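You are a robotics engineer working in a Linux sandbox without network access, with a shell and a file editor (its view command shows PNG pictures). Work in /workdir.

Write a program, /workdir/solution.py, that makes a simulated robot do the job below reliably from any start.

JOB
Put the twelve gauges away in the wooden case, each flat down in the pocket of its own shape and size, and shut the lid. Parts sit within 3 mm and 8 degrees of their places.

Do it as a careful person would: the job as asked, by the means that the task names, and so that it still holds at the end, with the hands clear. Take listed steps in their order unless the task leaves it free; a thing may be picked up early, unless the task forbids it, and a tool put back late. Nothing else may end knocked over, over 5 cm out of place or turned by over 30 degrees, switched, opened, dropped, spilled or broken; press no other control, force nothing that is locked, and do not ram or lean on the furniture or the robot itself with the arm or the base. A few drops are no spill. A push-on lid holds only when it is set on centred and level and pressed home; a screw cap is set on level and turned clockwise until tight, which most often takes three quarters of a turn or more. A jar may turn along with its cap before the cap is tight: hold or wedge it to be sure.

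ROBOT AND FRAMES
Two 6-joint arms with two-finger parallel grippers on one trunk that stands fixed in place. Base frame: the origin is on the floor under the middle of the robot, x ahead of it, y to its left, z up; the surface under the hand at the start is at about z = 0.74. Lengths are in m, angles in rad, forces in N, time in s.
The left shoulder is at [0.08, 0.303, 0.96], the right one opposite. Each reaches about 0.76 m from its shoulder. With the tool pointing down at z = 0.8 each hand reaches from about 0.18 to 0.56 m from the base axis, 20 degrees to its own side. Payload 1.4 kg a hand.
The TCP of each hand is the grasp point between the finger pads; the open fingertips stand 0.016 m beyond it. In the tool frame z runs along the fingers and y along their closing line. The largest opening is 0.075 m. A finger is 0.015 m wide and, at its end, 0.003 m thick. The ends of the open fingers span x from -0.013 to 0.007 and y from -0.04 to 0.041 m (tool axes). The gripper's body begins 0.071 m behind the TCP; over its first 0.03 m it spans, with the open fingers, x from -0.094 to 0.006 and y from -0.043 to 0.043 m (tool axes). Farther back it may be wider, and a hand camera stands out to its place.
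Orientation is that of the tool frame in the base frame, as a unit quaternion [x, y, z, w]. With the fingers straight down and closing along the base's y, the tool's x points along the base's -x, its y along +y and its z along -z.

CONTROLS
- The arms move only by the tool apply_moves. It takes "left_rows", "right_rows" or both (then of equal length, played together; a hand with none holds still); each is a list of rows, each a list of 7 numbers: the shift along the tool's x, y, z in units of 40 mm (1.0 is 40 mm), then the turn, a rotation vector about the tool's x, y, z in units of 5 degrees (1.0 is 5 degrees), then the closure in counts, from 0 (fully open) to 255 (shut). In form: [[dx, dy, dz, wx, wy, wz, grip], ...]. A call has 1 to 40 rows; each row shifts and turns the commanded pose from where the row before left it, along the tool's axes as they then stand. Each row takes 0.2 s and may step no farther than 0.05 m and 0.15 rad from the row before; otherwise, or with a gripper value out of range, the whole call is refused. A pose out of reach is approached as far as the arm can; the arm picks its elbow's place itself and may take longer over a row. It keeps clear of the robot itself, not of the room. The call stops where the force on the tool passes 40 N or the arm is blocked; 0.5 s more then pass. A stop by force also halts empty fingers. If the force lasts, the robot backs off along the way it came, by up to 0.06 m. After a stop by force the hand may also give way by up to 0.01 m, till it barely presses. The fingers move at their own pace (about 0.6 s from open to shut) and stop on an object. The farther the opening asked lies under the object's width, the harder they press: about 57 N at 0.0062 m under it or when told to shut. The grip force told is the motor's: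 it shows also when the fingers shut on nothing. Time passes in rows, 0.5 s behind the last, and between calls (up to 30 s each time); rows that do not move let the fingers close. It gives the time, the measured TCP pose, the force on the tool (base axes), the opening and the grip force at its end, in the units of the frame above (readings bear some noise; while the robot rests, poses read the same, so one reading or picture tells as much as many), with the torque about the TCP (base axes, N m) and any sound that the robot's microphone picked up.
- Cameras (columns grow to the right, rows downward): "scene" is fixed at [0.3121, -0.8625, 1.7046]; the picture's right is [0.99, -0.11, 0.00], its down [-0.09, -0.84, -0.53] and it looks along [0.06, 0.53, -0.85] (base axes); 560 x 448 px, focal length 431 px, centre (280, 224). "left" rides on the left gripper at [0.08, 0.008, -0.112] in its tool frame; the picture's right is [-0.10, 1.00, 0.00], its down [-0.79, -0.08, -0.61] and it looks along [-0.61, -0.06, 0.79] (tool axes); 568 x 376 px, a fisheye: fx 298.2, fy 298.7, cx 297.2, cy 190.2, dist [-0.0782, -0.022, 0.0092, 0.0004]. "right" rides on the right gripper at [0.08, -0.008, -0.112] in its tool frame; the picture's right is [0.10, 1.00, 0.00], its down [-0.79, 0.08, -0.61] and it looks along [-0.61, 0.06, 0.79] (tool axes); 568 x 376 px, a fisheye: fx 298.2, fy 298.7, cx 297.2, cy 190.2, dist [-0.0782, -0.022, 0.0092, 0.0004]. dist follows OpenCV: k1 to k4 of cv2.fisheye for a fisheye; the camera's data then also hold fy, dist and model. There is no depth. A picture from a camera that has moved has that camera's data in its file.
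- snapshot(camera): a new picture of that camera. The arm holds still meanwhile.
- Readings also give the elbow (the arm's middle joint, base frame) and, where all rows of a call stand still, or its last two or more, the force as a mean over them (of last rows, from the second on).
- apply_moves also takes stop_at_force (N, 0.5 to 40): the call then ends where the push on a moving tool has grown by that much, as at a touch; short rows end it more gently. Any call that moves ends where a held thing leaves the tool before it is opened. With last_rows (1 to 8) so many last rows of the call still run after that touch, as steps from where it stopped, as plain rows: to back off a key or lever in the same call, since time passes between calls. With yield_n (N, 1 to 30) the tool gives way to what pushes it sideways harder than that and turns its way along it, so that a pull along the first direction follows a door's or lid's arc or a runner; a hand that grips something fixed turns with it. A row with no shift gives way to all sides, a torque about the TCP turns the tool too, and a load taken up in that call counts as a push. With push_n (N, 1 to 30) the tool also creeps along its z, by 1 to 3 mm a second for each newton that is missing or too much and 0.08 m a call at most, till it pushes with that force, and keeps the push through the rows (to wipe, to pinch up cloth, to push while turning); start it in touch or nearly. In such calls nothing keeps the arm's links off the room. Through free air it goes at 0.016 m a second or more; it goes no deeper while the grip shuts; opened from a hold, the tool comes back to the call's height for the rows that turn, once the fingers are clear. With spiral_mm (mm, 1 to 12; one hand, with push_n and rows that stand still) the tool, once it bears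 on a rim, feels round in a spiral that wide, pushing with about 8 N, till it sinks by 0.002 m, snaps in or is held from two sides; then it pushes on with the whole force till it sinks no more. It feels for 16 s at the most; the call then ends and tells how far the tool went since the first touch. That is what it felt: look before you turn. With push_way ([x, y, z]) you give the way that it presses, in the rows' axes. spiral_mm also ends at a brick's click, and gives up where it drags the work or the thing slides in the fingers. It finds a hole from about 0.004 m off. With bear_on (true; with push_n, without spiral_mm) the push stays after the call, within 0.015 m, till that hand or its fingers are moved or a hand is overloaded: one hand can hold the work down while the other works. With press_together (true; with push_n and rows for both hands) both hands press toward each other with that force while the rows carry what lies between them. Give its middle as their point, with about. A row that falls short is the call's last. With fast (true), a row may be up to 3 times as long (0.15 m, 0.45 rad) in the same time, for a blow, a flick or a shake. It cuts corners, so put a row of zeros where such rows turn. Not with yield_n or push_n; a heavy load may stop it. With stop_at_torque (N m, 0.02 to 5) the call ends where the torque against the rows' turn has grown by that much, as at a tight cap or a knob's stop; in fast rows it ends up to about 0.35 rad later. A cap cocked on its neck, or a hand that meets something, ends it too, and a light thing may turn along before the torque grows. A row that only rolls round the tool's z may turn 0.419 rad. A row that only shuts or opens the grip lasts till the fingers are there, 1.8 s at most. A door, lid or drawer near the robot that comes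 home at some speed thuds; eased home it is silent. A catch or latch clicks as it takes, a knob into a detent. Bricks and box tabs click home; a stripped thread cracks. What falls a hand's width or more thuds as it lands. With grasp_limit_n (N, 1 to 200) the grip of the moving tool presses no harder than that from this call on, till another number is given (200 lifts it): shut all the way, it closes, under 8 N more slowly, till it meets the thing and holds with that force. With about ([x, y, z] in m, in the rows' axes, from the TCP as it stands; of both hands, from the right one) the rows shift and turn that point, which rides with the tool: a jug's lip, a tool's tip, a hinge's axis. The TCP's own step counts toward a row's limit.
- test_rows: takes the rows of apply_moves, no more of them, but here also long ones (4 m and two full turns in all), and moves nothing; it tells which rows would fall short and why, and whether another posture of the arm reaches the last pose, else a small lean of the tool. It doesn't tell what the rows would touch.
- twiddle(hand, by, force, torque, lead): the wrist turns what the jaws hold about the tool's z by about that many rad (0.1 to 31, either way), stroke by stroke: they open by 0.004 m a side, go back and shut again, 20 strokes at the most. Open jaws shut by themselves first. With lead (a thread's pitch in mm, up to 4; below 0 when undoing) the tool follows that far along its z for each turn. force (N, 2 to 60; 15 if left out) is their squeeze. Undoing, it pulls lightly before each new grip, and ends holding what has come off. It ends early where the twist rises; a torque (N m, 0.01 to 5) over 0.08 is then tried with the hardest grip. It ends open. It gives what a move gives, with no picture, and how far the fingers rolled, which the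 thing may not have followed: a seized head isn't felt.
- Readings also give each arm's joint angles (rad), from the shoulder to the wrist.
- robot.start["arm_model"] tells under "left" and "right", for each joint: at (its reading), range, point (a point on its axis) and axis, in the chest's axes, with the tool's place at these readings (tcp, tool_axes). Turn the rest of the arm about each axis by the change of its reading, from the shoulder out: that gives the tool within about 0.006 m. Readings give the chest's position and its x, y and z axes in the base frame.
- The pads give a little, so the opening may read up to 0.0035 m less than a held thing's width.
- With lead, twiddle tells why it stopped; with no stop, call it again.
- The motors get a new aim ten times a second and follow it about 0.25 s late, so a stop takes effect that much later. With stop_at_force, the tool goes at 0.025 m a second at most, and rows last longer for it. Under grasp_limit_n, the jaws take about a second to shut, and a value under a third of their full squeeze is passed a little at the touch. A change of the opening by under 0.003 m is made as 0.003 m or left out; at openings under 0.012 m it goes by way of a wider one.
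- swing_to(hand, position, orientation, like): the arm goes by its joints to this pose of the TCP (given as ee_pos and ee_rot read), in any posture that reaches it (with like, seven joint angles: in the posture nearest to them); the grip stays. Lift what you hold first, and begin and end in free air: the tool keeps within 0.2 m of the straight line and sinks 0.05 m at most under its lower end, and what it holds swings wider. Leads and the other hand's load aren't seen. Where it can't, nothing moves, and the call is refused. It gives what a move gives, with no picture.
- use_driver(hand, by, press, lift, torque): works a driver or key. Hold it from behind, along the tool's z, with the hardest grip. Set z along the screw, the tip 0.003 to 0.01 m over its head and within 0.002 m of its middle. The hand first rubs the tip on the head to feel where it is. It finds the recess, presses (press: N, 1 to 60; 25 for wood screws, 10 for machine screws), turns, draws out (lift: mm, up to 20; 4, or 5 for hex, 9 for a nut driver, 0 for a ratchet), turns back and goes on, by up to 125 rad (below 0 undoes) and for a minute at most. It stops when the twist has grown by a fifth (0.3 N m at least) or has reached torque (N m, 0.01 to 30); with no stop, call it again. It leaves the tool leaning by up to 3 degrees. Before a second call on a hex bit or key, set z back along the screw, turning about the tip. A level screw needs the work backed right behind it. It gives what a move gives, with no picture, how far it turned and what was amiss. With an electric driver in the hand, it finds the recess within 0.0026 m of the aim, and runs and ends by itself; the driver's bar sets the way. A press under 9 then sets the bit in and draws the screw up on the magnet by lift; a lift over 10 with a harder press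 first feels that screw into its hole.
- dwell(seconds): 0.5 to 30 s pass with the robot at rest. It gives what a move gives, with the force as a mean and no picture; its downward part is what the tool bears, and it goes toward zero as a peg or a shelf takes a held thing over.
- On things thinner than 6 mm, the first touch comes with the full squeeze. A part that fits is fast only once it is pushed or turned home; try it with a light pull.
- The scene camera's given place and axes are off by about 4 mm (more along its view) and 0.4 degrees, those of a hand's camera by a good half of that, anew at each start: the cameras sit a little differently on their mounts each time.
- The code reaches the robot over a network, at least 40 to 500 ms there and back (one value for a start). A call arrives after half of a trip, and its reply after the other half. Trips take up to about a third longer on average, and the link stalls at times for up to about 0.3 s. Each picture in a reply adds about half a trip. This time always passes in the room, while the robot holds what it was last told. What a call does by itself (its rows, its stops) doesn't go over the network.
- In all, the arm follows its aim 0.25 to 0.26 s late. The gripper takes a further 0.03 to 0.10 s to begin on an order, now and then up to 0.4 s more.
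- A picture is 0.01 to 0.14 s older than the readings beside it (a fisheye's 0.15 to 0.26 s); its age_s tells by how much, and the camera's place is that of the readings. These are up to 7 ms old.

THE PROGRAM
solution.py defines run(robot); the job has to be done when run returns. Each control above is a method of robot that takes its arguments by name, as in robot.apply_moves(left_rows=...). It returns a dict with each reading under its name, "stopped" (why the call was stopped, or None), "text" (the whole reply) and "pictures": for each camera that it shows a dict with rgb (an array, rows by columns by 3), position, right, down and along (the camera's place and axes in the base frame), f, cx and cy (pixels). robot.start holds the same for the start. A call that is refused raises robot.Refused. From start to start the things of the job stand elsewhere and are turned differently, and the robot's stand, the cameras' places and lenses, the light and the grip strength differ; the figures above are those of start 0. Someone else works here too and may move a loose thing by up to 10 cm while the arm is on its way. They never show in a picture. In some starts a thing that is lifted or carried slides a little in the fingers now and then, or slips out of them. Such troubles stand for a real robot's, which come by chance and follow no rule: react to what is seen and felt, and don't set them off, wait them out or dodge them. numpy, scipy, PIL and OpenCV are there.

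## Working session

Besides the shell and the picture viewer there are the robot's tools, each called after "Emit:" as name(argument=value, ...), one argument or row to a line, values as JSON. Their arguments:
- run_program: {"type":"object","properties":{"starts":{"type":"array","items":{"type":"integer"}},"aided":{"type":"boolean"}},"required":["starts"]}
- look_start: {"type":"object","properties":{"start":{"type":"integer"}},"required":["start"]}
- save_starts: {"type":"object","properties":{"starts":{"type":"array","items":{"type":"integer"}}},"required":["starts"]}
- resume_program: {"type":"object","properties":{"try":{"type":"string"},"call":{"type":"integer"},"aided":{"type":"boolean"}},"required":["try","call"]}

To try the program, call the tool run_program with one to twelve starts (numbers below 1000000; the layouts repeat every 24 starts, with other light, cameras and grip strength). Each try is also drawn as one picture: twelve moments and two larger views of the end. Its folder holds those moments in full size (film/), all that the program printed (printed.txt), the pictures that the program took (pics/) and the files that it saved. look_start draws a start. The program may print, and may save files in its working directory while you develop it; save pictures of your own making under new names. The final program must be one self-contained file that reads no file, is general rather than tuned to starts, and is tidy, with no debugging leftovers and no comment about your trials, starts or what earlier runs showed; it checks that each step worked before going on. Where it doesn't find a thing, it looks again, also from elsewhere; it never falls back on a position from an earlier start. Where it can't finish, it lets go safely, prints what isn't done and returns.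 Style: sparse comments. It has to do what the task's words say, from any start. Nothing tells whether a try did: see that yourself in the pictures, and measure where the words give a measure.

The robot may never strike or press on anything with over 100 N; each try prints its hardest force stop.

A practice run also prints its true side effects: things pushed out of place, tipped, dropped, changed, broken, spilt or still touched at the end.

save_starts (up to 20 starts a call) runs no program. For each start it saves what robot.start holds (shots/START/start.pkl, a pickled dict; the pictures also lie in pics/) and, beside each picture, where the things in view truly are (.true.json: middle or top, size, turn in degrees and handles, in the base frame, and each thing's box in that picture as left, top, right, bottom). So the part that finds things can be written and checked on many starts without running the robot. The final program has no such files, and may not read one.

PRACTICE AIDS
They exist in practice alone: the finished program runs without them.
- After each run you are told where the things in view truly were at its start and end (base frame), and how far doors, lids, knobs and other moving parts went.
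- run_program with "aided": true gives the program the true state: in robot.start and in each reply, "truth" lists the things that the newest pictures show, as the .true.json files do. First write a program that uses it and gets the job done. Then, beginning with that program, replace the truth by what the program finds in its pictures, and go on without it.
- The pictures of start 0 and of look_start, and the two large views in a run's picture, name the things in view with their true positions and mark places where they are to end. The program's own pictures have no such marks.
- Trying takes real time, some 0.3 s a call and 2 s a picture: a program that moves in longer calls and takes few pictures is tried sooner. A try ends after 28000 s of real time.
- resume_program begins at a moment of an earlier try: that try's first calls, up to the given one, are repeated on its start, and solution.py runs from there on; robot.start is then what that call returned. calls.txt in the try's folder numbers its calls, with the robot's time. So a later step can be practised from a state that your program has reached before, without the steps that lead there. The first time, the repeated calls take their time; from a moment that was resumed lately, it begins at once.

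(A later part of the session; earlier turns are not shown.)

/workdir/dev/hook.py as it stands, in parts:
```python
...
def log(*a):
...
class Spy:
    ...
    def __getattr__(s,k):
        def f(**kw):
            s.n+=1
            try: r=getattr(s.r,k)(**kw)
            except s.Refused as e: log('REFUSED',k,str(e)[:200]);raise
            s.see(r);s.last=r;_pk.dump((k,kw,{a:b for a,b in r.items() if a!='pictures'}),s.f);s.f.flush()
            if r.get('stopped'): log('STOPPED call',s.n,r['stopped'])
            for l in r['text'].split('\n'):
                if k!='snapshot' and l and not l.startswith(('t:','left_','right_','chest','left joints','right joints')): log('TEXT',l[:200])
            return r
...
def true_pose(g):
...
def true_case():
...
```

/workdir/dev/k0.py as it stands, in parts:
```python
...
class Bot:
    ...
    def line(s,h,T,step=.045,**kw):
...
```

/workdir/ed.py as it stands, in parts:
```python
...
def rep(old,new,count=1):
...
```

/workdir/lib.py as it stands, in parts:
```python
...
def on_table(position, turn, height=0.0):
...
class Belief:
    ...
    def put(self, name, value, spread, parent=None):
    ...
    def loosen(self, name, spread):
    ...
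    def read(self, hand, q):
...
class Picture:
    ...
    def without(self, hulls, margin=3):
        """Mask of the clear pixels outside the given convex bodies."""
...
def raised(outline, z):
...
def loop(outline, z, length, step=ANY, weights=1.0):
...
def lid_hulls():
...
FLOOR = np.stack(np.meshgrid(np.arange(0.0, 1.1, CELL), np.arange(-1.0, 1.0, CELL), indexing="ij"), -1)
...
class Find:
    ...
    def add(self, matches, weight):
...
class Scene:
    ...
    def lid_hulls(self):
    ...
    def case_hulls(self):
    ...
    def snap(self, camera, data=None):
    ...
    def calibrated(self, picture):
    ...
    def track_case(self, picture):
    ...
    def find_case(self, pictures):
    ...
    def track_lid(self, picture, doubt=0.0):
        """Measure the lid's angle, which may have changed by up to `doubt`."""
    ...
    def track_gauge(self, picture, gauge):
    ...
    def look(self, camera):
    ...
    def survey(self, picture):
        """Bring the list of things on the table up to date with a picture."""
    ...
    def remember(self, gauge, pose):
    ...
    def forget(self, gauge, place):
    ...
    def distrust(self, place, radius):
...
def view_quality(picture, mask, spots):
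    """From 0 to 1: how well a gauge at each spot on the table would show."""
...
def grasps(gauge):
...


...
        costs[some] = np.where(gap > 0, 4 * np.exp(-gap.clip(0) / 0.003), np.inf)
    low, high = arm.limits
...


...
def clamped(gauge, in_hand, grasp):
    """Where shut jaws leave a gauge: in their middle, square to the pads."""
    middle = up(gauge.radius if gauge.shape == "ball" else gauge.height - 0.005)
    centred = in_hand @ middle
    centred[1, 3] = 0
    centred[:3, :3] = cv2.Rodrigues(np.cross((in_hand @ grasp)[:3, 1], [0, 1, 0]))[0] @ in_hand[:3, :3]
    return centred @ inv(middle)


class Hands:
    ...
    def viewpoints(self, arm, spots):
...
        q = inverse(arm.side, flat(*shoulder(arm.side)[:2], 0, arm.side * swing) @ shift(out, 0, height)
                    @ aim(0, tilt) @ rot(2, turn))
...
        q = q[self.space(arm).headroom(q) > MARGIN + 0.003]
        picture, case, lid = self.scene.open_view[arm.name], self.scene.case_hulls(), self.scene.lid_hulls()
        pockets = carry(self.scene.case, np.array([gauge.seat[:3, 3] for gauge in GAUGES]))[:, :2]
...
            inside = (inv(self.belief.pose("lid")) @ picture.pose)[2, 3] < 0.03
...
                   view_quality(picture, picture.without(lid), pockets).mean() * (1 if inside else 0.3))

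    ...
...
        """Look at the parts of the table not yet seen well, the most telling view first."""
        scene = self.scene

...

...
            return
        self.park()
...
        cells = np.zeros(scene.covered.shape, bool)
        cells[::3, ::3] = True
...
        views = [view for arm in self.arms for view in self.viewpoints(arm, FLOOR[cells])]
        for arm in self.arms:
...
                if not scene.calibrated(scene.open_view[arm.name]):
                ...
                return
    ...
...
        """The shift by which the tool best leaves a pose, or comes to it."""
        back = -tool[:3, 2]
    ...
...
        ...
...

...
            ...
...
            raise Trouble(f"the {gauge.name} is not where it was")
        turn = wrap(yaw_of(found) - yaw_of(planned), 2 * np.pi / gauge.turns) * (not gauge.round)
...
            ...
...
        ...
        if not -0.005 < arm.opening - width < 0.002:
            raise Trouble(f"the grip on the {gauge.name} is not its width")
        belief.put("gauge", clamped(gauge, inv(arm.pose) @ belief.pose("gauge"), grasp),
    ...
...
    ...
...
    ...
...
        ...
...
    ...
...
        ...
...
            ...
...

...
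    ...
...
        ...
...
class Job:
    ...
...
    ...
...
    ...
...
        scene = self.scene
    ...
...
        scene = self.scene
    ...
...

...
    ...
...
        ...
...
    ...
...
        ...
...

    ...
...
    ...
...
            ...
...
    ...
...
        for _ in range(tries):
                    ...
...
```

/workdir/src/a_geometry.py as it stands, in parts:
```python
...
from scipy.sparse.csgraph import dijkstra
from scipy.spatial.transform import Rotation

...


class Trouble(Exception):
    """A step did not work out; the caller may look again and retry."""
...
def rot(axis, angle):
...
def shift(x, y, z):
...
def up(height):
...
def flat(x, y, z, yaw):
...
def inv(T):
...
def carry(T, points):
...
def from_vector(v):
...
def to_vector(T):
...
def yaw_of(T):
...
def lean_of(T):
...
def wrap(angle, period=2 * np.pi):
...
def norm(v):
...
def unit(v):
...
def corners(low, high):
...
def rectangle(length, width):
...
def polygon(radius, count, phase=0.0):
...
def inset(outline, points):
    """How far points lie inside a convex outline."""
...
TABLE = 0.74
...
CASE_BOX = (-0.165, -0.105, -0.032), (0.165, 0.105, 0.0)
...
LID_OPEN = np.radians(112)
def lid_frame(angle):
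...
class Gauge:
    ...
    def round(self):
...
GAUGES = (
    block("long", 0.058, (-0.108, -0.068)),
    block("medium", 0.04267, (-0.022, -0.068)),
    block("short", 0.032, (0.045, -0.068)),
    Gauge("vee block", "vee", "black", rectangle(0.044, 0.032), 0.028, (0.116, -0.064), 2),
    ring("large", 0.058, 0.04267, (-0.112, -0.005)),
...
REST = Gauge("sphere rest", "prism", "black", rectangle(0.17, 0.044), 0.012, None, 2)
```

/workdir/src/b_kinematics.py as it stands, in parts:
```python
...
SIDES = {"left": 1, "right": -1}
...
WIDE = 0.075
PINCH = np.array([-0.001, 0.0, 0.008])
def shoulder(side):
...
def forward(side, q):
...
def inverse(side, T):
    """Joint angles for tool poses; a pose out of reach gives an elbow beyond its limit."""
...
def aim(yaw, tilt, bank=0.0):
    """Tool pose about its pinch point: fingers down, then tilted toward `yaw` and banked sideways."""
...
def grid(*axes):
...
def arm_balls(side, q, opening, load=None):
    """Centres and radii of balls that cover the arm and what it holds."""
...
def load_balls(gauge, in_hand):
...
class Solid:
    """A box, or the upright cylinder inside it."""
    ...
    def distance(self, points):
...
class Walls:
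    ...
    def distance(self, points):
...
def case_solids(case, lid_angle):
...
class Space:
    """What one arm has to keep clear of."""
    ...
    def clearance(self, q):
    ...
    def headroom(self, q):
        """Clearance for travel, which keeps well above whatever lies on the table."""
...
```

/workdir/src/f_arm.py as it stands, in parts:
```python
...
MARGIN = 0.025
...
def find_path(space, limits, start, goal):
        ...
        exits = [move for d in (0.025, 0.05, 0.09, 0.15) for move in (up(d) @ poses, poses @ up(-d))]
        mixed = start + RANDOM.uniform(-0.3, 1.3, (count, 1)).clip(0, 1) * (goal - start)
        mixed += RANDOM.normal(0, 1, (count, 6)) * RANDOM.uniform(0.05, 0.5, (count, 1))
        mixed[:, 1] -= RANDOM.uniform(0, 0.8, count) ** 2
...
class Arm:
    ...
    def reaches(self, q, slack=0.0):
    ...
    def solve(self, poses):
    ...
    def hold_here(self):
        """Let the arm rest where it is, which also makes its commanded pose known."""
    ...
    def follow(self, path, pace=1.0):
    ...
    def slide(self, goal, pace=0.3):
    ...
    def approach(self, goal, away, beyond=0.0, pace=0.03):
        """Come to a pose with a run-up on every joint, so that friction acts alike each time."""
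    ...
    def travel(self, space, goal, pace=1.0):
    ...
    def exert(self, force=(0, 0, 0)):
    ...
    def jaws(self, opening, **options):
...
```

```bash
cd /workdir && cat > src/g_handling.py <<'E'
# ---------------------------------------------------------------- handling gauges

PARKED = np.array([0.35, -0.35, 1.95, 1.25, 0.0, 0.0])
UP = np.array([0.0, 0.0, 1.0])
GRASP_TOLERANCE = np.array([0.003, 0.003, 0.002, 0.03, 0.04, 0.04])


@functools.cache
def grasps(gauge):
    """Tool poses in the gauge's frame and the widths they close on; those of a column are alike by symmetry."""
    count, sphere = {1: 2, 2: 4}.get(gauge.turns, gauge.turns), gauge.shape == "ball"
    yaw, tilt, bank = np.radians(grid(np.arange(count) * 360 / count + 30 * (count == 6), np.arange(-36, 65, 4),
                                      [-25, 0, 25] if sphere else [0]))
    tools = shift(gauge.balance, 0, gauge.radius if sphere else 0.02) @ aim(yaw, tilt, bank)
    widths = np.ptp(gauge.outline @ [-np.sin(yaw), np.cos(yaw)], axis=0).round(4)
    shape = (-1, 1) if sphere else (gauge.turns, -1)
    return tools.reshape(*shape, 4, 4), widths.reshape(shape)


def pose_costs(arm, tools, before, solids, opening):
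    """How awkward each tool pose is to take, coming from a pose before it; infinite where it cannot be done."""
    q, earlier = inverse(arm.side, tools), inverse(arm.side, before)
    possible = arm.reaches(q) & arm.reaches(earlier, 0.03)
    costs, opening = np.full(possible.shape, np.inf), np.broadcast_to(np.minimum(opening, WIDE), possible.shape)
    for width in np.unique(opening[possible]):
        some, space = possible & (opening == width), Space(arm.side, solids, width)
        gap = np.minimum(space.clearance(q[some]), space.clearance(earlier[some]) + 0.004)
        costs[some] = np.where(gap > 0, 4 * np.exp(-gap.clip(0) / 0.003), np.inf)
    low, high = arm.limits
    strain = np.exp(-np.minimum(q - low, high - q).clip(0) / 0.08).sum(-1)
    return costs + strain + 0.3 * q[..., 4] ** 2 + 0.1 * q[..., 5] ** 2


def grasp_costs(arm, gauge, pose, solids, spare=0.018, thinning=1):
    tools, widths = (array[::thinning if gauge.round else 1] for array in grasps(gauge))
    tools = pose @ tools
    costs = pose_costs(arm, tools, up(0.02) @ tools, solids, widths + spare)
    return costs + (lean_of(tools) / (0.8 if gauge.shape == "ball" else 0.5)) ** 2


def pocket_costs(arm, gauge, case, solids, thinning=1):
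    return grasp_costs(arm, gauge, case @ gauge.seat, [Solid(up(-0.006) @ case, CASE_BOX)] + solids[1:], 0.009, thinning)


def clamped(gauge, in_hand, grasp):
    """Where shut jaws leave a gauge: in their middle, square to the pads."""
    middle = up(gauge.radius if gauge.shape == "ball" else gauge.height - 0.005)
    centred = in_hand @ middle
    centred[1, 3] = 0
    centred[:3, :3] = cv2.Rodrigues(np.cross((in_hand @ grasp)[:3, 1], [0, 1, 0]))[0] @ in_hand[:3, :3]
    return centred @ inv(middle)


class Hands:
    def __init__(self, scene):
        self.scene, self.belief, self.arms = scene, scene.belief, list(scene.arms.values())
        self.arm, self.kind = self.arms[0], None

    def other(self, arm):
        return self.arms[arm is self.arms[0]]

    def space(self, arm, but=()):
        other, held = self.other(arm), self.scene.held
        load = load_balls(held, self.belief.value["gauge"]) if held and arm is self.arm else None
        return Space(arm.side, self.scene.solids(but), max(arm.opening, arm.asked_opening), load,
                     arm_balls(other.side, other.q, other.opening))

    def park(self, *arms):
        for arm in arms or (self.arm, self.other(self.arm)):
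            goal = PARKED * [arm.side, 1, 1, 1, 1, 1]
            if np.abs(arm.q - goal).max() > 0.1:
                arm.travel(self.space(arm), goal)

    def go(self, arm, pose, pace=1.0):
        self.park(self.other(arm))
        self.arm = arm
        arm.travel(self.space(arm), arm.solve(pose), pace)

    def viewpoints(self, arm, spots):
        """Poses to look from, how well each shows the spots, and how much it shows of the case."""
        swing, out, height, tilt, turn = grid(np.arange(-1.2, 1.1, 0.3), [0.22, 0.32, 0.42, 0.52, 0.62], [0.9, 1.04],
                                              [-0.2, 0.15, 0.5, 0.85], [-1.5, 0, 1.5])
        q = inverse(arm.side, flat(*shoulder(arm.side)[:2], 0, arm.side * swing) @ shift(out, 0, height)
                    @ aim(0, tilt) @ rot(2, turn))
        q = q[arm.reaches(q, -0.03)]
        q = q[self.space(arm).headroom(q) > MARGIN + 0.003]
        picture, case, lid = self.scene.open_view[arm.name], self.scene.case_hulls(), self.scene.lid_hulls()
        pockets = carry(self.scene.case, np.array([gauge.seat[:3, 3] for gauge in GAUGES]))[:, :2]
        for pose in forward(arm.side, RANDOM.permutation(q)[:90]):
            picture.pose = pose @ self.belief.value[arm.camera]
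            inside = (inv(self.belief.pose("lid")) @ picture.pose)[2, 3] < 0.03
            yield (arm, pose, view_quality(picture, picture.without(case), spots),
                   view_quality(picture, picture.without(lid), pockets).mean() * (1 if inside else 0.3))

    def look_from(self, arm, pose):
        arm.asked_opening = WIDE
        self.go(arm, pose)
        picture = self.scene.look(arm.name)
        self.scene.survey(picture)
        return picture

    def search(self):
        """Look at the parts of the table not yet seen well, the most telling view first."""
        scene = self.scene

        def settled():
            return scene.certain.issuperset(scene.unseated)

        if settled() and all(scene.calibrated(view) for view in scene.open_view.values()):
            return
        self.park()
        scene.survey(scene.look("scene"))
        cells = np.zeros(scene.covered.shape, bool)
        cells[::3, ::3] = True
        cells &= (inset(scene.table, FLOOR) > 0.02) & (norm(np.abs(FLOOR) - shoulder(1)[:2]) < 0.74)
        views = [view for arm in self.arms for view in self.viewpoints(arm, FLOOR[cells])]
        for arm in self.arms:
            for view in sorted((view for view in views if view[0] is arm), key=lambda view: -view[3])[:3]:
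                if not scene.calibrated(scene.open_view[arm.name]):
                    self.look_from(*view[:2])
        for _ in range(12):
            gains = [np.maximum(quality.clip(0, 0.7) - scene.covered[cells], 0).sum() * min(1, 0.6 + of_case)
                     * (1 if arm is self.arm else 0.6) for arm, _, quality, of_case in views]
            if settled() or max(gains, default=0) < 8:
                return
            self.look_from(*views.pop(np.argmax(gains))[:2])

    def way_out(self, arm, tool, distance, but=()):
        """The shift by which the tool best leaves a pose, or comes to it."""
        back = -tool[:3, 2]
        ways = distance * unit(np.array([UP, back + UP, back, back - 0.35 * UP, [1, 0, 0.6]]))
        q = inverse(arm.side, shift(*ways.T) @ tool)
        gaps = np.minimum(self.space(arm, but).clearance(q), 0.012)
        sideways = np.abs(ways @ tool[:3, 1])
        return ways[np.argmax(gaps + arm.reaches(q, 0.03) - 0.5 * sideways - 0.0005 * np.arange(len(ways)))]

    def close_in(self, arm, target, away, observe, tolerance=GRASP_TOLERANCE):
        """Bring the open hand to a target that each new picture pins down better."""
        goal = target()
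        for attempt in range(3):
            arm.approach(goal, unit(away) * (0.014 if attempt else 0.03), pace=0.07)
            observe(self.scene.look(arm.name))
            miss = to_vector(inv(arm.pose) @ target())
            log('  miss', miss * 1e3)
            if np.all(np.abs(miss) < tolerance):
                return
            goal = arm.aimed @ from_vector(miss * min(1, 0.008 / norm(miss[:3])))
        if np.any(np.abs(miss) > 2 * tolerance):
            raise Trouble("the hand does not get to its place")

    def pick(self, arm, gauge, kind):
        scene, belief, planned = self.scene, self.belief, self.scene.lying[gauge]
        row = np.argmin(grasp_costs(arm, gauge, planned, scene.solids([gauge]))[:, kind])
        grasp, width = (array[row, kind] for array in grasps(gauge))
        arm.asked_opening = WIDE
        away = self.way_out(arm, planned @ grasp, 0.03 + gauge.height / 2, [gauge])
        picture = self.look_from(arm, shift(*away) @ planned @ grasp)
        found = scene.lying.get(gauge)
        if found is None or norm((found - planned)[:3, 3]) > 0.015:
            scene.distrust(planned[:3, 3], 0.15)
            raise Trouble(f"the {gauge.name} is not where it was")
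        turn = wrap(yaw_of(found) - yaw_of(planned), 2 * np.pi / gauge.turns) * (not gauge.round)
        if abs(turn) > 0.2:
            raise Trouble(f"the {gauge.name} is turned another way")
        belief.put("gauge", shift(*(found - planned)[:3, 3]) @ planned @ rot(2, turn),
                   on_table(0.004, 0.08 * (not gauge.round), 0.002 * (found[2, 3] > TABLE + 0.004)))
        if not scene.track_gauge(picture, gauge):
            scene.forget(gauge, found[:3, 3])
            scene.distrust(found[:3, 3], 0.15)
            raise Trouble(f"the {gauge.name} is not to be seen")
        arm.asked_opening = min(WIDE, width + 0.02)
        self.close_in(arm, lambda: belief.pose("gauge") @ grasp, away, lambda view: scene.track_gauge(view, gauge))
        arm.jaws(0, grasp_limit_n=200)
        if not -0.005 < arm.opening - width < 0.002:
            raise Trouble(f"the grip on the {gauge.name} is not its width")
        belief.put("gauge", clamped(gauge, inv(arm.pose) @ belief.pose("gauge"), grasp),
                   [0.001, 0.001, 0.0012] + [0.015 * (gauge.shape != "ball")] * 2 + [0.012 * (not gauge.round)], arm.name)
        scene.held, self.kind = gauge, kind
        scene.forget(gauge, found[:3, 3])
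        arm.exert(gauge.weight * UP)
        arm.follow(arm.solve([up(0.008) @ arm.pose, shift(*away) @ arm.pose]), 0.3)
        self.look_at_load()

    def look_at_load(self):
        if self.arm.opening < 0.015:
            raise Trouble(f"the {self.scene.held.name} has slipped out")
        return self.scene.look(self.arm.name)

    def carry_to(self, pose, costs, height):
        """Take the held gauge over a place; gives that place, turned to suit the hand."""
        gauge, in_hand = self.scene.held, self.belief.value["gauge"]
        planned = grasps(gauge)[0][np.argmin(costs[:, self.kind]), self.kind]
        if gauge.shape == "ball":
            in_hand = shift(*(in_hand @ up(gauge.radius))[:3, 3] - PINCH) @ inv(planned)
            self.belief.put("gauge", in_hand, [0.001] * 3 + [0] * 3, self.arm.name)
        turn = yaw_of(planned @ in_hand)
        pose = pose @ rot(2, turn - wrap(turn, 2 * np.pi / gauge.turns))
        self.go(self.arm, self.holding(pose, height), 0.7)
        return pose

    def holding(self, pose, height=0.0):
        """The tool pose that has the held gauge at some height over a place."""
        return up(height) @ pose @ inv(self.belief.value["gauge"])

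    def lower(self, goal, beyond=0.0):
        self.arm.approach(goal, 0.012 * UP, beyond)
        self.look_at_load()

    def let_go(self):
        arm, gauge = self.arm, self.scene.held
        arm.exert()
        arm.slide(arm.pose, 0.1)
        arm.jaws(arm.opening + 0.009)
        self.scene.held = None
        arm.slide(shift(*self.way_out(arm, arm.pose, 0.028 + gauge.height / 2)) @ arm.pose, 0.25)

    def set_down(self, spot):
        scene, arm, gauge = self.scene, self.arm, self.scene.held
        spot = self.carry_to(spot, grasp_costs(arm, gauge, spot, scene.solids(), 0.009), 0.022)
        scene.survey(self.look_at_load())
        if min(solid.distance((spot @ up(0.01))[:3, 3]) for solid in scene.solids()) < gauge.radius + 0.004:
            raise Trouble("the place on the table is taken")
        self.lower(self.holding(spot), 0.003)
        height = self.belief.pose("gauge")[2, 3] - TABLE
        log('  set down', to_vector(inv(spot) @ self.belief.pose("gauge")) * 1e3)
        if height > 0.001:
            self.lower(up(-height) @ arm.aimed, 0.003)
        reached = self.belief.pose("gauge")
        self.let_go()
        scene.remember(gauge, flat(*reached[:2, 3], TABLE, yaw_of(reached)))

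    def insert(self):
        """Lower the held gauge into its pocket; where it lands on the edge, lift it and correct the aim."""
        scene, arm, gauge = self.scene, self.arm, self.scene.held
        costs = pocket_costs(arm, gauge, scene.case, scene.solids())
        seat = inv(scene.case) @ self.carry_to(scene.case @ gauge.seat, costs, gauge.depth + 0.02)
        self.look_at_load()
        self.lower(self.holding(scene.case @ seat, gauge.depth + 0.006))
        log('  rehearsal', to_vector(inv(scene.case @ seat @ up(gauge.depth + 0.006)) @ self.belief.pose("gauge")) * 1e3)
        goal = arm.aimed @ inv(arm.pose) @ self.holding(scene.case @ seat, gauge.depth)
        for attempt in range(8):
            self.lower(goal, gauge.depth + 0.001)
            place = scene.case @ seat
            miss = to_vector(inv(place) @ self.belief.pose("gauge"))
            log('  down', attempt, miss * 1e3, true_offset(gauge, seat))
            if miss[2] < gauge.depth - 0.0045 and norm(miss[:2]) < 0.004:
                self.let_go()
                scene.seated.add(gauge)
                return
            miss[:2] += 0.0008 * (attempt > 1) * np.array([np.cos(2.4 * attempt), np.sin(2.4 * attempt)])
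            miss[2] = max(miss[2] - gauge.depth - 0.001, 0)
            goal = place @ from_vector(-0.75 * miss) @ inv(place) @ up(gauge.depth + 0.001) @ arm.aimed
        raise Trouble(f"the {gauge.name} does not go into its pocket")

    def back_off(self):
        """Open the hand and take it clear of whatever it is near."""
        arm = self.arm
        arm.exert()
        arm.hold_here()
        if arm.opening > arm.asked_opening + 0.004:
            arm.jaws(arm.opening + 0.014)
        if self.space(arm).headroom(arm.q[None])[0] < 0.011:
            arm.slide(shift(*self.way_out(arm, arm.pose, 0.035)) @ arm.pose)
E
cat > src/h_case.py <<'E'
# ---------------------------------------------------------------- the lid

LID_LOW = np.radians(8)


def lid_holds():
    """Tool poses on the lid, a row for each place and closing line: pinching the tab or the frame, or pressing."""
    angles = np.radians(np.arange(-180, 180, 6))
    rails = [(x, -0.197) for x in (-0.15, -0.09, 0.09, 0.15)] + [(x, -0.15) for x in (-0.153, 0.153)]
    holds = [(flat(0, -0.2235, 0.014, s * np.pi / 2), 0.05) for s in (1, -1)]
    holds += [(shift(x, y, 0.02) @ rot(0, s * np.pi / 2), 0.04) for x, y in rails for s in (1, -1)]
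    holds += [(flat(x, -0.195, 0.058, yaw), 0.0) for x in (-0.14, 0, 0.14) for yaw in np.arange(8) * np.pi / 4]
    frames, widths = (np.array(column) for column in zip(*holds))
    slanted = np.where(np.abs(angles) < 0.9, 1 + angles ** 2, np.inf)
    return frames[:, None] @ aim(0, angles), widths, np.where(widths[:, None] > 0, 0, slanted)


class Lid:
    def __init__(self, hands):
        self.hands, self.scene, self.belief = hands, hands.scene, hands.belief

    def plan(self, arm, angles, noise):
        """The hold that takes the lid farthest through the angles: its merit, its width and its poses on the lid."""
        holds, widths, extra = lid_holds()
        layers, moves = [], np.arange(-2, 3)
        for angle in angles:
            tools = self.scene.case @ lid_frame(angle) @ holds
            costs = extra + pose_costs(arm, tools, tools @ up(-0.03), self.scene.solids(lid_angle=angle),
                                       WIDE * np.c_[widths > 0])
            costs[widths == 0] += 0 if angles[-1] < angles[0] else np.inf
            if layers:
                costs += np.min([np.roll(layers[-1], move, 1) + 0.3 * move ** 2 for move in moves], 0)
            layers.append(costs)
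        counts = np.arange(len(angles))[:, None, None]
        merits = 20 * np.abs(angles[counts] - angles[0]) - np.array(layers) / (counts + 1)
        merits += noise * RANDOM.random((len(widths), 1))
        merits[0] = -np.inf
        last, hold, spin = np.unravel_index(merits.argmax(), merits.shape)
        spins = [spin]
        for layer in layers[:last][::-1]:
            before = (spins[0] + moves) % layer.shape[1]
            spins.insert(0, before[np.argmin(layer[hold, before] + 0.3 * moves ** 2)])
        return merits.max(), arm, widths[hold], holds[hold, spins]

    def measure(self):
        self.belief.loosen("case", on_table(0.004, 0.02))
        seen = False
        for camera in ("scene", self.hands.arm.name):
            picture = self.scene.look(camera)
            seen |= self.scene.track_lid(picture, 0.02 if seen else 0.4)
        return seen or self.scene.track_lid(picture, 2.0)

    def stroke(self, target, noise):
        scene, start = self.scene, self.scene.lid_angle
        angles = np.linspace(start, target, int(abs(target - start) / 0.09) + 2)
        merit, arm, width, holds = max((self.plan(arm, angles, noise) for arm in self.hands.arms), key=lambda p: p[0])
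        if merit == -np.inf:
            raise Trouble("the lid is out of reach")
        end = angles[len(holds) - 1]
        log('== lid', arm.name, np.degrees(start), np.degrees(end), width, carry(holds[0], PINCH[None])[0] * 1e3, merit)

        def first():
            return self.belief.pose("lid") @ holds[0]

        arm.asked_opening = WIDE * (width > 0)
        self.hands.go(arm, first() @ up(-0.04))
        scene.track_lid(scene.look(arm.name), 0.15)
        if abs(scene.lid_angle - start) > 0.08:
            return
        self.hands.close_in(arm, first, -first()[:3, 2], scene.track_lid, 2 * GRASP_TOLERANCE)
        if width:
            arm.jaws(0, grasp_limit_n=20)
            if abs(arm.opening - width) > 0.006:
                raise Trouble("the grip has missed the lid")
        else:
            holds = up(-0.01) @ holds
        arm.follow(arm.solve(scene.case @ lid_frame(np.linspace(scene.lid_angle, end, len(holds))) @ holds)[1:], 0.25)
        for _ in range(2):
            reached, wanted = ((inv(scene.case @ lid_frame(end)) @ arm.pose)[1:3, 3], holds[-1, 1:3, 3])
            short = np.angle(complex(*reached) / complex(*wanted))
            log('  short', np.degrees(short), arm.opening)
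            further = np.clip(short, -0.12, 0.12) - 0.04 * (end == 0)
            if abs(further) > 0.02:
                turn = scene.case @ lid_frame(further) @ inv(scene.case @ lid_frame(0))
                arm.follow([inverse(arm.side, turn @ arm.aimed)], 0.08)
        arm.hold_here()
        arm.jaws(WIDE * (width > 0))
        self.belief.value["lid"] = lid_frame(end)
        arm.slide(arm.pose @ up(-0.04), 0.2)
        if not self.measure():
            raise Trouble("the lid is not to be seen")

    def swing(self, target, tolerance):
        for attempt in range(5):
            if abs(self.scene.lid_angle - target) < tolerance:
                return
            self.stroke(target, attempt)
        raise Trouble("the lid does not get to its place")


# ---------------------------------------------------------------- sliding the case

GYRATION = 0.13
SLIDING_FORCE = 9.0


def displacement(a, b):
    return np.hypot(norm((a - b)[..., :2, 3]), GYRATION * wrap(yaw_of(a) - yaw_of(b)))


def halfway(a, b, share):
    return flat(*(a + share * (b - a))[:3, 3], yaw_of(a) + share * wrap(yaw_of(b) - yaw_of(a)))


def dragged(case, centre, contacts, directions, count, step=0.01):
    """Poses through which the case slides while one of its points is moved along a straight line."""
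    poses = [np.broadcast_to(case, (len(contacts), 4, 4))]
    for _ in range(count):
        point = poses[-1] @ shift(*contacts.T)
        lever = np.einsum("nij,nj->ni", point[:, :3, :3], contacts - centre)
        turn = step * np.cross(lever, directions)[:, 2] / (GYRATION ** 2 + norm(lever[:, :2]) ** 2)
        poses.append(shift(*step * directions.T) @ point @ rot(2, turn) @ shift(*-contacts.T))
    return np.stack(poses, 1)


class Slider:
    """Slides the case with shut fingertips, set into an empty pocket or against a wall."""

    def __init__(self, hands):
        self.hands, self.scene, self.belief = hands, hands.scene, hands.belief

    def contacts(self):
        """Where the pinch point may touch the case, the way it pushes, and the free run before it touches."""
        ways = raised(polygon(1, 24), 0)
        for gauge in self.scene.unseated:
            if self.scene.lid_angle > 1.2 and not gauge.bore:
                for way in ways:
                    run = np.sum(inset(gauge.outline, np.c_[:40] * 0.001 * way) > 0.004) * 0.001
                    yield np.array([*gauge.pocket, -0.002]) + run * way, way, run
        for edge in loop(rectangle(0.342, 0.222), -0.008, 0.06):
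            for way in ways[np.cross(unit(edge[3:6]), ways)[:, 2] > 0.85]:
                yield edge[:3], way, 0.012

    def fits(self, poses):
        """Whether the case may stand at these poses."""
        fine = inset(self.scene.table, carry(poses, corners(*CASE_BOX))).min(-1) > -0.03
        for gauge, pose in self.scene.lying.items():
            rim = carry(pose, loop(gauge.outline, 0.01, 0.03)[:, :3])
            fine &= Solid(np.eye(4), CASE_BOX).distance(carry(inv(poses), rim)).min(-1) > 0.008
        return fine

    def posture(self, contact, way, run, poses):
        """The best arm and first tool pose for a push."""
        case = self.scene.case
        start = shift(*carry(case, contact[None])[0] - run * way)
        yaw, tilt = grid(np.arange(-8, 9) * np.pi / 12, np.arange(-2, 7) * 0.12)
        tools, best = start @ aim(yaw, tilt), (np.inf,)
        slant = -tools[:, :3, 2] @ way + 0.6 * np.maximum(-tools[:, :3, 0] @ way, 0)
        for arm in self.hands.arms:
            costs = (tilt / 0.5) ** 2 + (np.maximum(-slant, 0) / 0.25) ** 2 * (contact[2] > -0.005)
            for index in (0, len(poses) // 2, len(poses) - 1):
                solids = self.scene.solids(case=poses[index])
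                solids[0] = Solid(up(-0.03) @ poses[index], CASE_BOX)
                moved = shift(*(0.01 * index) * way) @ tools
                costs = costs + pose_costs(arm, moved, up(0.03) @ moved, solids, 0.0) / 3
            best = min(best, (costs.min(), arm, tools[costs.argmin()]), key=lambda option: option[0])
        return best

    def plan(self, goal):
        scene = self.scene
        contacts, ways, runs = (np.array(column) for column in zip(*self.contacts()))
        ways = ways @ scene.case[:3, :3].T
        poses = dragged(scene.case, [0, 0.02 * (1 - np.cos(scene.lid_angle)), 0], contacts, ways, 12)
        gains = displacement(scene.case, goal) - displacement(poses, goal) - 0.0015 * np.arange(13)
        gains[:, 1:] *= np.cumprod(self.fits(poses[:, 1:]), 1)
        options = []
        for index in np.argsort(-gains.max(1))[:150]:
            gain, path = gains[index].max(), poses[index, :gains[index].argmax() + 1]
            if gain < max([0.002] + [option[0] for option in options]):
                break
            cost, *posture = self.posture(contacts[index], ways[index], runs[index], path)
            if cost < 10:
                options.append((gain * (1 - 0.05 * cost), *posture, ways[index], runs[index], path))
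        if not options:
            raise Trouble("the case cannot be slid any nearer to its goal")
        return max(options, key=lambda option: option[0])[1:]

    def stroke(self, goal):
        scene, hands = self.scene, self.hands
        arm, tool, way, run, path = self.plan(goal)
        tool, path = inv(scene.case) @ tool, inv(scene.case) @ path
        log('== slide', arm.name, carry(tool, PINCH[None])[0] * 1e3, way * 10, len(path) - 1, 'expect', to_vector(path[-1])[[0, 1, 5]] * 1e3, 'goal', to_vector(inv(scene.case) @ goal)[[0, 1, 5]] * 1e3)
        arm.asked_opening = 0.0
        hands.go(arm, up(0.035) @ scene.case @ tool)
        scene.look(arm.name)
        hands.close_in(arm, lambda: scene.case @ tool, UP, lambda picture: None, 1.5 * GRASP_TOLERANCE)
        arm.slide(shift(*run * way) @ arm.aimed, 0.1)
        start, touch = scene.case, arm.aimed
        arm.exert(SLIDING_FORCE * way)
        arm.slide(shift(*0.01 * (len(path) - 1) * way) @ touch, 0.12)
        gone = (arm.pose - touch)[:3, 3] @ way
        log('  gone', (arm.pose - touch)[:3, 3] * 1e3)
        arm.exert()
        arm.slide(shift(*-0.005 * way) @ arm.pose, 0.05)
        self.belief.value["case"] = start @ path[int(np.clip(round(gone / 0.01), 0, len(path) - 1))]
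        self.belief.loosen("case", on_table(0.015, 0.12))
        arm.slide(up(0.035) @ arm.pose, 0.2)
        if not any([scene.track_case(scene.snap(camera)) for camera in ("scene", arm.name)]):
            raise Trouble("the case is not to be seen")
        log('  moved', to_vector(inv(start) @ scene.case)[[0, 1, 5]] * 1e3)
E
cat > src/i_job.py <<'E'
# ---------------------------------------------------------------- the job

EASY, HARD = 5.0, 7.0
REGRASP = 4.0


class Job:
    def __init__(self, robot):
        self.scene = Scene(robot)
        self.hands = Hands(self.scene)
        self.lid, self.slider = Lid(self.hands), Slider(self.hands)
        self.failures = dict.fromkeys(GAUGES, 0)
        self.order, self.prepared = GAUGES, False

    @property
    def home(self):
        return self.scene.belief.pose("room")

    def begin(self):
        scene = self.scene
        pictures = [scene.snap(camera, scene.robot.start["pictures"][camera]) for camera in ("scene", *SIDES)]
        for arm in self.hands.arms:
            arm.hold_here()
        if not scene.find_case(pictures):
            raise Trouble("the case is not to be seen")
        scene.track_lid(pictures[0], 0.3)
        for picture in pictures:
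            scene.survey(picture)

    def pocket_cost(self, gauge, case, solids):
        return min(pocket_costs(arm, gauge, case, solids, 2).min() for arm in self.hands.arms)

    def fetch_cost(self, gauge, solids):
        return min(grasp_costs(arm, gauge, self.scene.lying[gauge], solids, thinning=2).min() for arm in self.hands.arms)

    def within_reach(self, case, limit, gauges):
        """Whether the pockets of these gauges can be filled; one that cannot goes to the front of the list."""
        solids = self.scene.solids(self.scene.unseated, case, LID_OPEN)
        for gauge in gauges:
            if self.pocket_cost(gauge, case, solids) > limit:
                gauges.sort(key=lambda other: other is not gauge)
                return False
        return True

    def working_place(self):
        """The nearest pose of the case at which the hands reach all its empty pockets."""
        scene, gauges = self.scene, self.scene.unseated
        if self.within_reach(scene.case, HARD, gauges):
            return scene.case
        x, y, turn = grid(np.arange(-8, 3) * 0.025, np.arange(-8, 9) * 0.04, np.arange(-6, 7) * 0.25)
        poses = shift(x, y, 0) @ scene.case @ rot(2, turn)
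        poses = poses[inset(scene.table, carry(poses, corners(*CASE_BOX))).min(-1) > 0]
        if REST in scene.lying:
            rim = carry(scene.lying[REST], loop(REST.outline, 0.01, 0.03)[:, :3])
            poses = poses[Solid(np.eye(4), CASE_BOX).distance(carry(inv(poses), rim)).min(-1) > 0.015]
        for pose in poses[np.argsort(displacement(poses, scene.case))]:
            if self.within_reach(pose, EASY, gauges) and self.within_reach(shift(0.02, 0, 0) @ pose, HARD, gauges):
                return pose
        return scene.case

    def sweep(self, place):
        return [solid for share in np.linspace(0, 1, 2 + int(displacement(self.scene.case, place) / 0.06))
                for solid in case_solids(halfway(self.scene.case, place, share), LID_OPEN)[:2]]

    def in_the_way(self, gauge, place):
        """Whether a gauge has to be moved before the case stands open at its working place."""
        scene = self.scene
        middle = (scene.lying[gauge] @ up(0.012))[:3, 3]
        if displacement(scene.case, place) > 0.015:
            if min(solid.distance(middle) for solid in self.sweep(place)) < gauge.radius + 0.03:
                return True
        solids = scene.solids(scene.unseated, place, LID_OPEN)
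        cost = self.fetch_cost(gauge, solids)
        return cost > EASY and cost > self.fetch_cost(gauge, solids[3:]) + 2

    def spots(self, gauge, place):
        """Free places on the table, those handy for both arms first."""
        scene = self.scene
        points = raised(FLOOR[::4, ::4][scene.covered[::4, ::4] > 0.25], TABLE + 0.012)
        room = np.min([solid.distance(points) for solid in scene.solids([gauge]) + self.sweep(place)]
                      + [inset(scene.table, points) + 0.015], 0) - gauge.radius
        reach = norm(np.abs(points[:, :2]) - shoulder(1)[:2])
        handy = norm(points[:, :2] - [0.33, 0]) - np.minimum(room, 0.07) + RANDOM.uniform(0, 0.35, len(points))
        order = [index for index in np.argsort(handy) if room[index] > 0.035 and 0.15 < reach[index] < 0.6]
        return [flat(*points[index, :2], TABLE, RANDOM.uniform(0, 2 * np.pi)) for index in order[:120]]

    def route(self, gauge, start, place, solids, stopover=False):
        """Cheapest way into the pocket: its cost, the arm and kind of grasp, and where to set down first, if at all.

        `start` holds the cost of beginning with each arm and kind of grasp."""
        scene, arms = self.scene, self.hands.arms
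        later = scene.solids([gauge], place, LID_OPEN)
        last = np.array([pocket_costs(arm, gauge, place, later, 2).min(0) for arm in arms])
        last += self.failures[gauge] * RANDOM.uniform(0, 2, last.shape)
        options = [((start + last + 99 * stopover), None)]
        spots, costs = [], []
        for spot in self.spots(gauge, place) if options[0][0].min() > start.min() + last.min() + REGRASP else ():
            spots.append(spot)
            costs.append([grasp_costs(arm, gauge, spot, solids + later[:3], thinning=2).min(0) for arm in arms])
            table = np.array(costs)
            onward = (table + last).min((1, 2), keepdims=True) + REGRASP
            onward = np.minimum(onward, (table + (table + onward).min(0)).min((1, 2), keepdims=True) + REGRASP)
            options[1:] = zip(start + table + onward, spots)
            least = min(totals.min() for totals, _ in options)
            if least < start.min() + last.min() + REGRASP + 0.15 * len(spots):
                break
        totals, spot = min(options, key=lambda option: option[0].min())
        side, kind = np.unravel_index(totals.argmin(), totals.shape)
        return totals.min(), arms[side], kind, spot

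    def transfer(self, gauges, place, stopover=False):
        """Take the first gauge that is easy to take, or else the easiest, one step toward its pocket."""
        scene, hands, options = self.scene, self.hands, []
        for gauge in sorted(gauges, key=lambda gauge: self.failures[gauge] // 2):
            solids = scene.solids([gauge])
            start = np.array([grasp_costs(arm, gauge, scene.lying[gauge], solids).min(0) for arm in hands.arms])
            crowding = start.min() - min(self.fetch_cost(gauge, scene.solids(scene.unseated)), 99)
            start += self.failures[gauge] * RANDOM.uniform(0, 2, start.shape)
            if crowding < 99 and self.failures[gauge] < 8:
                cost, *how = self.route(gauge, start, place, solids, stopover)
                if cost < 99:
                    options.append((crowding, gauge, *how, cost))
                    if crowding < 1.5:
                        break
        if not options:
            return False
        _, gauge, arm, kind, spot, cost = min(options, key=lambda option: option[0])
        log('==', gauge.name, arm.name, 'tilt', kind % 26 * 4 - 36, 'cost %.1f' % cost, None if spot is None else spot[:2, 3] * 1e3, report(scene))
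        self.failures[gauge] += 1
        hands.pick(arm, gauge, kind)
        if spot is None:
            hands.insert()
        else:
            hands.set_down(spot)
        self.failures[gauge] -= 1
        return True

    def prepare(self):
        """Bring every gauge and every pocket within reach, with the lid open."""
        scene, hands = self.scene, self.hands
        hands.search()
        offset = inv(self.home) @ self.working_place()
        log('== prepare', to_vector(offset)[[0, 1, 5]] * 1e3, report(scene))

        def awkward():
            return [gauge for gauge in scene.unseated if gauge in scene.lying and self.in_the_way(gauge, self.home @ offset)]

        hidden = not set(scene.lying).issuperset(scene.unseated)
        if hidden or any(self.fetch_cost(gauge, scene.solids(scene.unseated)) > EASY for gauge in awkward()):
            self.lid.swing(LID_LOW, 0.45)
            hands.search()
        for _ in GAUGES:
            if not self.transfer(awkward(), self.home @ offset, stopover=True):
                break
        self.lid.swing(LID_OPEN, 0.1)
        for _ in range(12):
            gap = displacement(scene.case, self.home @ offset)
            if gap < 0.015 or self.within_reach(shift(0.005, 0, 0) @ scene.case, EASY, scene.unseated):
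                break
            self.slider.stroke(self.home @ offset)
        self.order = sorted(scene.unseated, key=self.urgency, reverse=True)
        self.prepared = True

    def urgency(self, gauge):
        """How much harder a pocket gets to fill once the others are full."""
        case, empty = self.scene.case, self.scene.solids(self.scene.unseated)
        full = empty + [Solid(case @ other.seat, other.box, other.round) for other in GAUGES if other is not gauge]
        now, later = (np.array([min(pocket_costs(arm, gauge, case, solids, 2).min(), 12) for arm in self.hands.arms])
                      for solids in (empty, full))
        return 3 * later.min() - 2.5 * now.min() + np.sum(later - now)

    def recover(self):
        """Get back to empty hands that are clear of everything."""
        scene, hands, gauge = self.scene, self.hands, self.scene.held
        if gauge and hands.arm.opening < 0.015:
            scene.held = None
            scene.distrust(hands.arm.pose[:3, 3], 1.0 if gauge.round else 0.3)
        if scene.held:
            hands.arm.slide(up(0.015) @ hands.arm.pose)
            start = np.full((2, grasps(gauge)[1].shape[1]), np.inf)
            start[hands.arms.index(hands.arm), hands.kind] = 0
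            spot = self.route(gauge, start, scene.case, scene.solids(), stopover=True)[3]
            if spot is None:
                raise Trouble(f"there is no place to set the {gauge.name} down")
            hands.set_down(spot)
        else:
            hands.back_off()

    def attempt(self, step, tries):
        """Repeat a step until it goes through, tidying up after each mishap."""
        for _ in range(tries):
            try:
                step()
                return True
            except Trouble as trouble:
                log('TROUBLE', trouble)
                for _ in range(4):
                    try:
                        self.recover()
                        break
                    except Trouble as trouble:
                        log('TROUBLE in recovery', trouble)
                if self.scene.held:
                    break
        return False

    def stow(self):
        scene = self.scene
        for _ in range(40):
            if not set(scene.lying).issuperset(scene.unseated):
                self.hands.search()
            if not self.transfer([gauge for gauge in self.order if gauge in scene.lying], scene.case):
                return

    def slide_home(self):
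        for _ in range(14):
            if displacement(self.scene.case, self.home) < 0.025:
                return
            self.slider.stroke(self.home)

    def work(self):
        scene = self.scene
        self.begin()
        for _ in range(3):
            if scene.unseated:
                self.attempt(self.prepare, 8)
                self.attempt(self.stow, 15)
                scene.covered[:] *= 0.4
        self.attempt(lambda: self.lid.swing(0.0, 0.025), 4)
        self.attempt(self.slide_home, 3)
        self.attempt(self.hands.park, 3)
E
cat > dev/r1.py <<'E'
ab=lambda g:''.join(w[0] for w in g.name.split())
def true_offset(g,seat):
    return true_pose(g) is not None and to_vector(inv(true_case()@seat)@true_pose(g))[:3]*1e3
def report(S):
    out=['cpu %.0f'%_time.process_time(),'extra %d'%(len(S.finds)-len(S.lying))]
    for g in S.unseated+[REST]:
        Q=true_pose(g)
        if g not in S.lying: out.append('-'+ab(g));continue
        if Q is None: continue
        Q=S.case@inv(true_case())@Q;d=norm((Q-S.lying[g])[:3,3])*1e3;y=0 if g.round else abs(np.degrees(wrap(yaw_of(Q)-yaw_of(S.lying[g]),2*np.pi/g.turns)))
        if d>12 or y>10: out.append('!%s %.0fmm %.0fdeg'%(ab(g),d,y))
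    return ' '.join(out)
def run(robot):
    J=Job(Spy(robot))
    try: J.work()
    except Exception: log('CRASH',_tb.format_exc());print('CRASH')
    log('== end',len(J.scene.seated),np.degrees(J.scene.lid_angle),report(J.scene));print(len(J.scene.seated))
E
python3 - <<'E'
from ed import *
rep('''class Trouble(''','''RANDOM = np.random.default_rng(0)


class Trouble(''')
rep("import Rotation\n\n\nRANDOM","import Rotation\n\nRANDOM")
rep("    random = np.random.default_rng(0)\n","")
s=open('src/f_arm.py').read().replace("random.uniform","RANDOM.uniform").replace("random.normal","RANDOM.normal");open('src/f_arm.py','w').write(s)
E
python3 build.py dev/hook.py dev/r1.py
```

```text
(no output)
```

```bash
cd /workdir && ls && wc -l src/*.py dev/*.py
```

```text
build.py
dev
dv.py
ed.py
gv.py
ld.py
lib.py
mont.py
pics
plot.py
runs
shots
sid.py
solution.py
src
start0
t1.py
t10.py
t10lib.py
t11.py
t12.py
t13.py
t14.py
t15.py
t16.py
t17.py
t18.py
t19.py
t2.py
t20.py
t21.py
t22.py
t23.py
t3.py
t4.py
t5.py
t6.py
t7.py
t8.py
t9.py
v
   198 src/a_geometry.py
   157 src/b_kinematics.py
   113 src/c_belief.py
   344 src/d_vision.py
   139 src/d_vision2.py
   293 src/e_scene.py
   193 src/f_arm.py
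   263 src/g_handling.py
   210 src/h_case.py
   231 src/i_job.py
    26 dev/c0.py
    46 dev/hook.py
    54 dev/k0.py
    17 dev/r1.py
    21 dev/r2.py
    77 dev/trk.py
  2382 total
```

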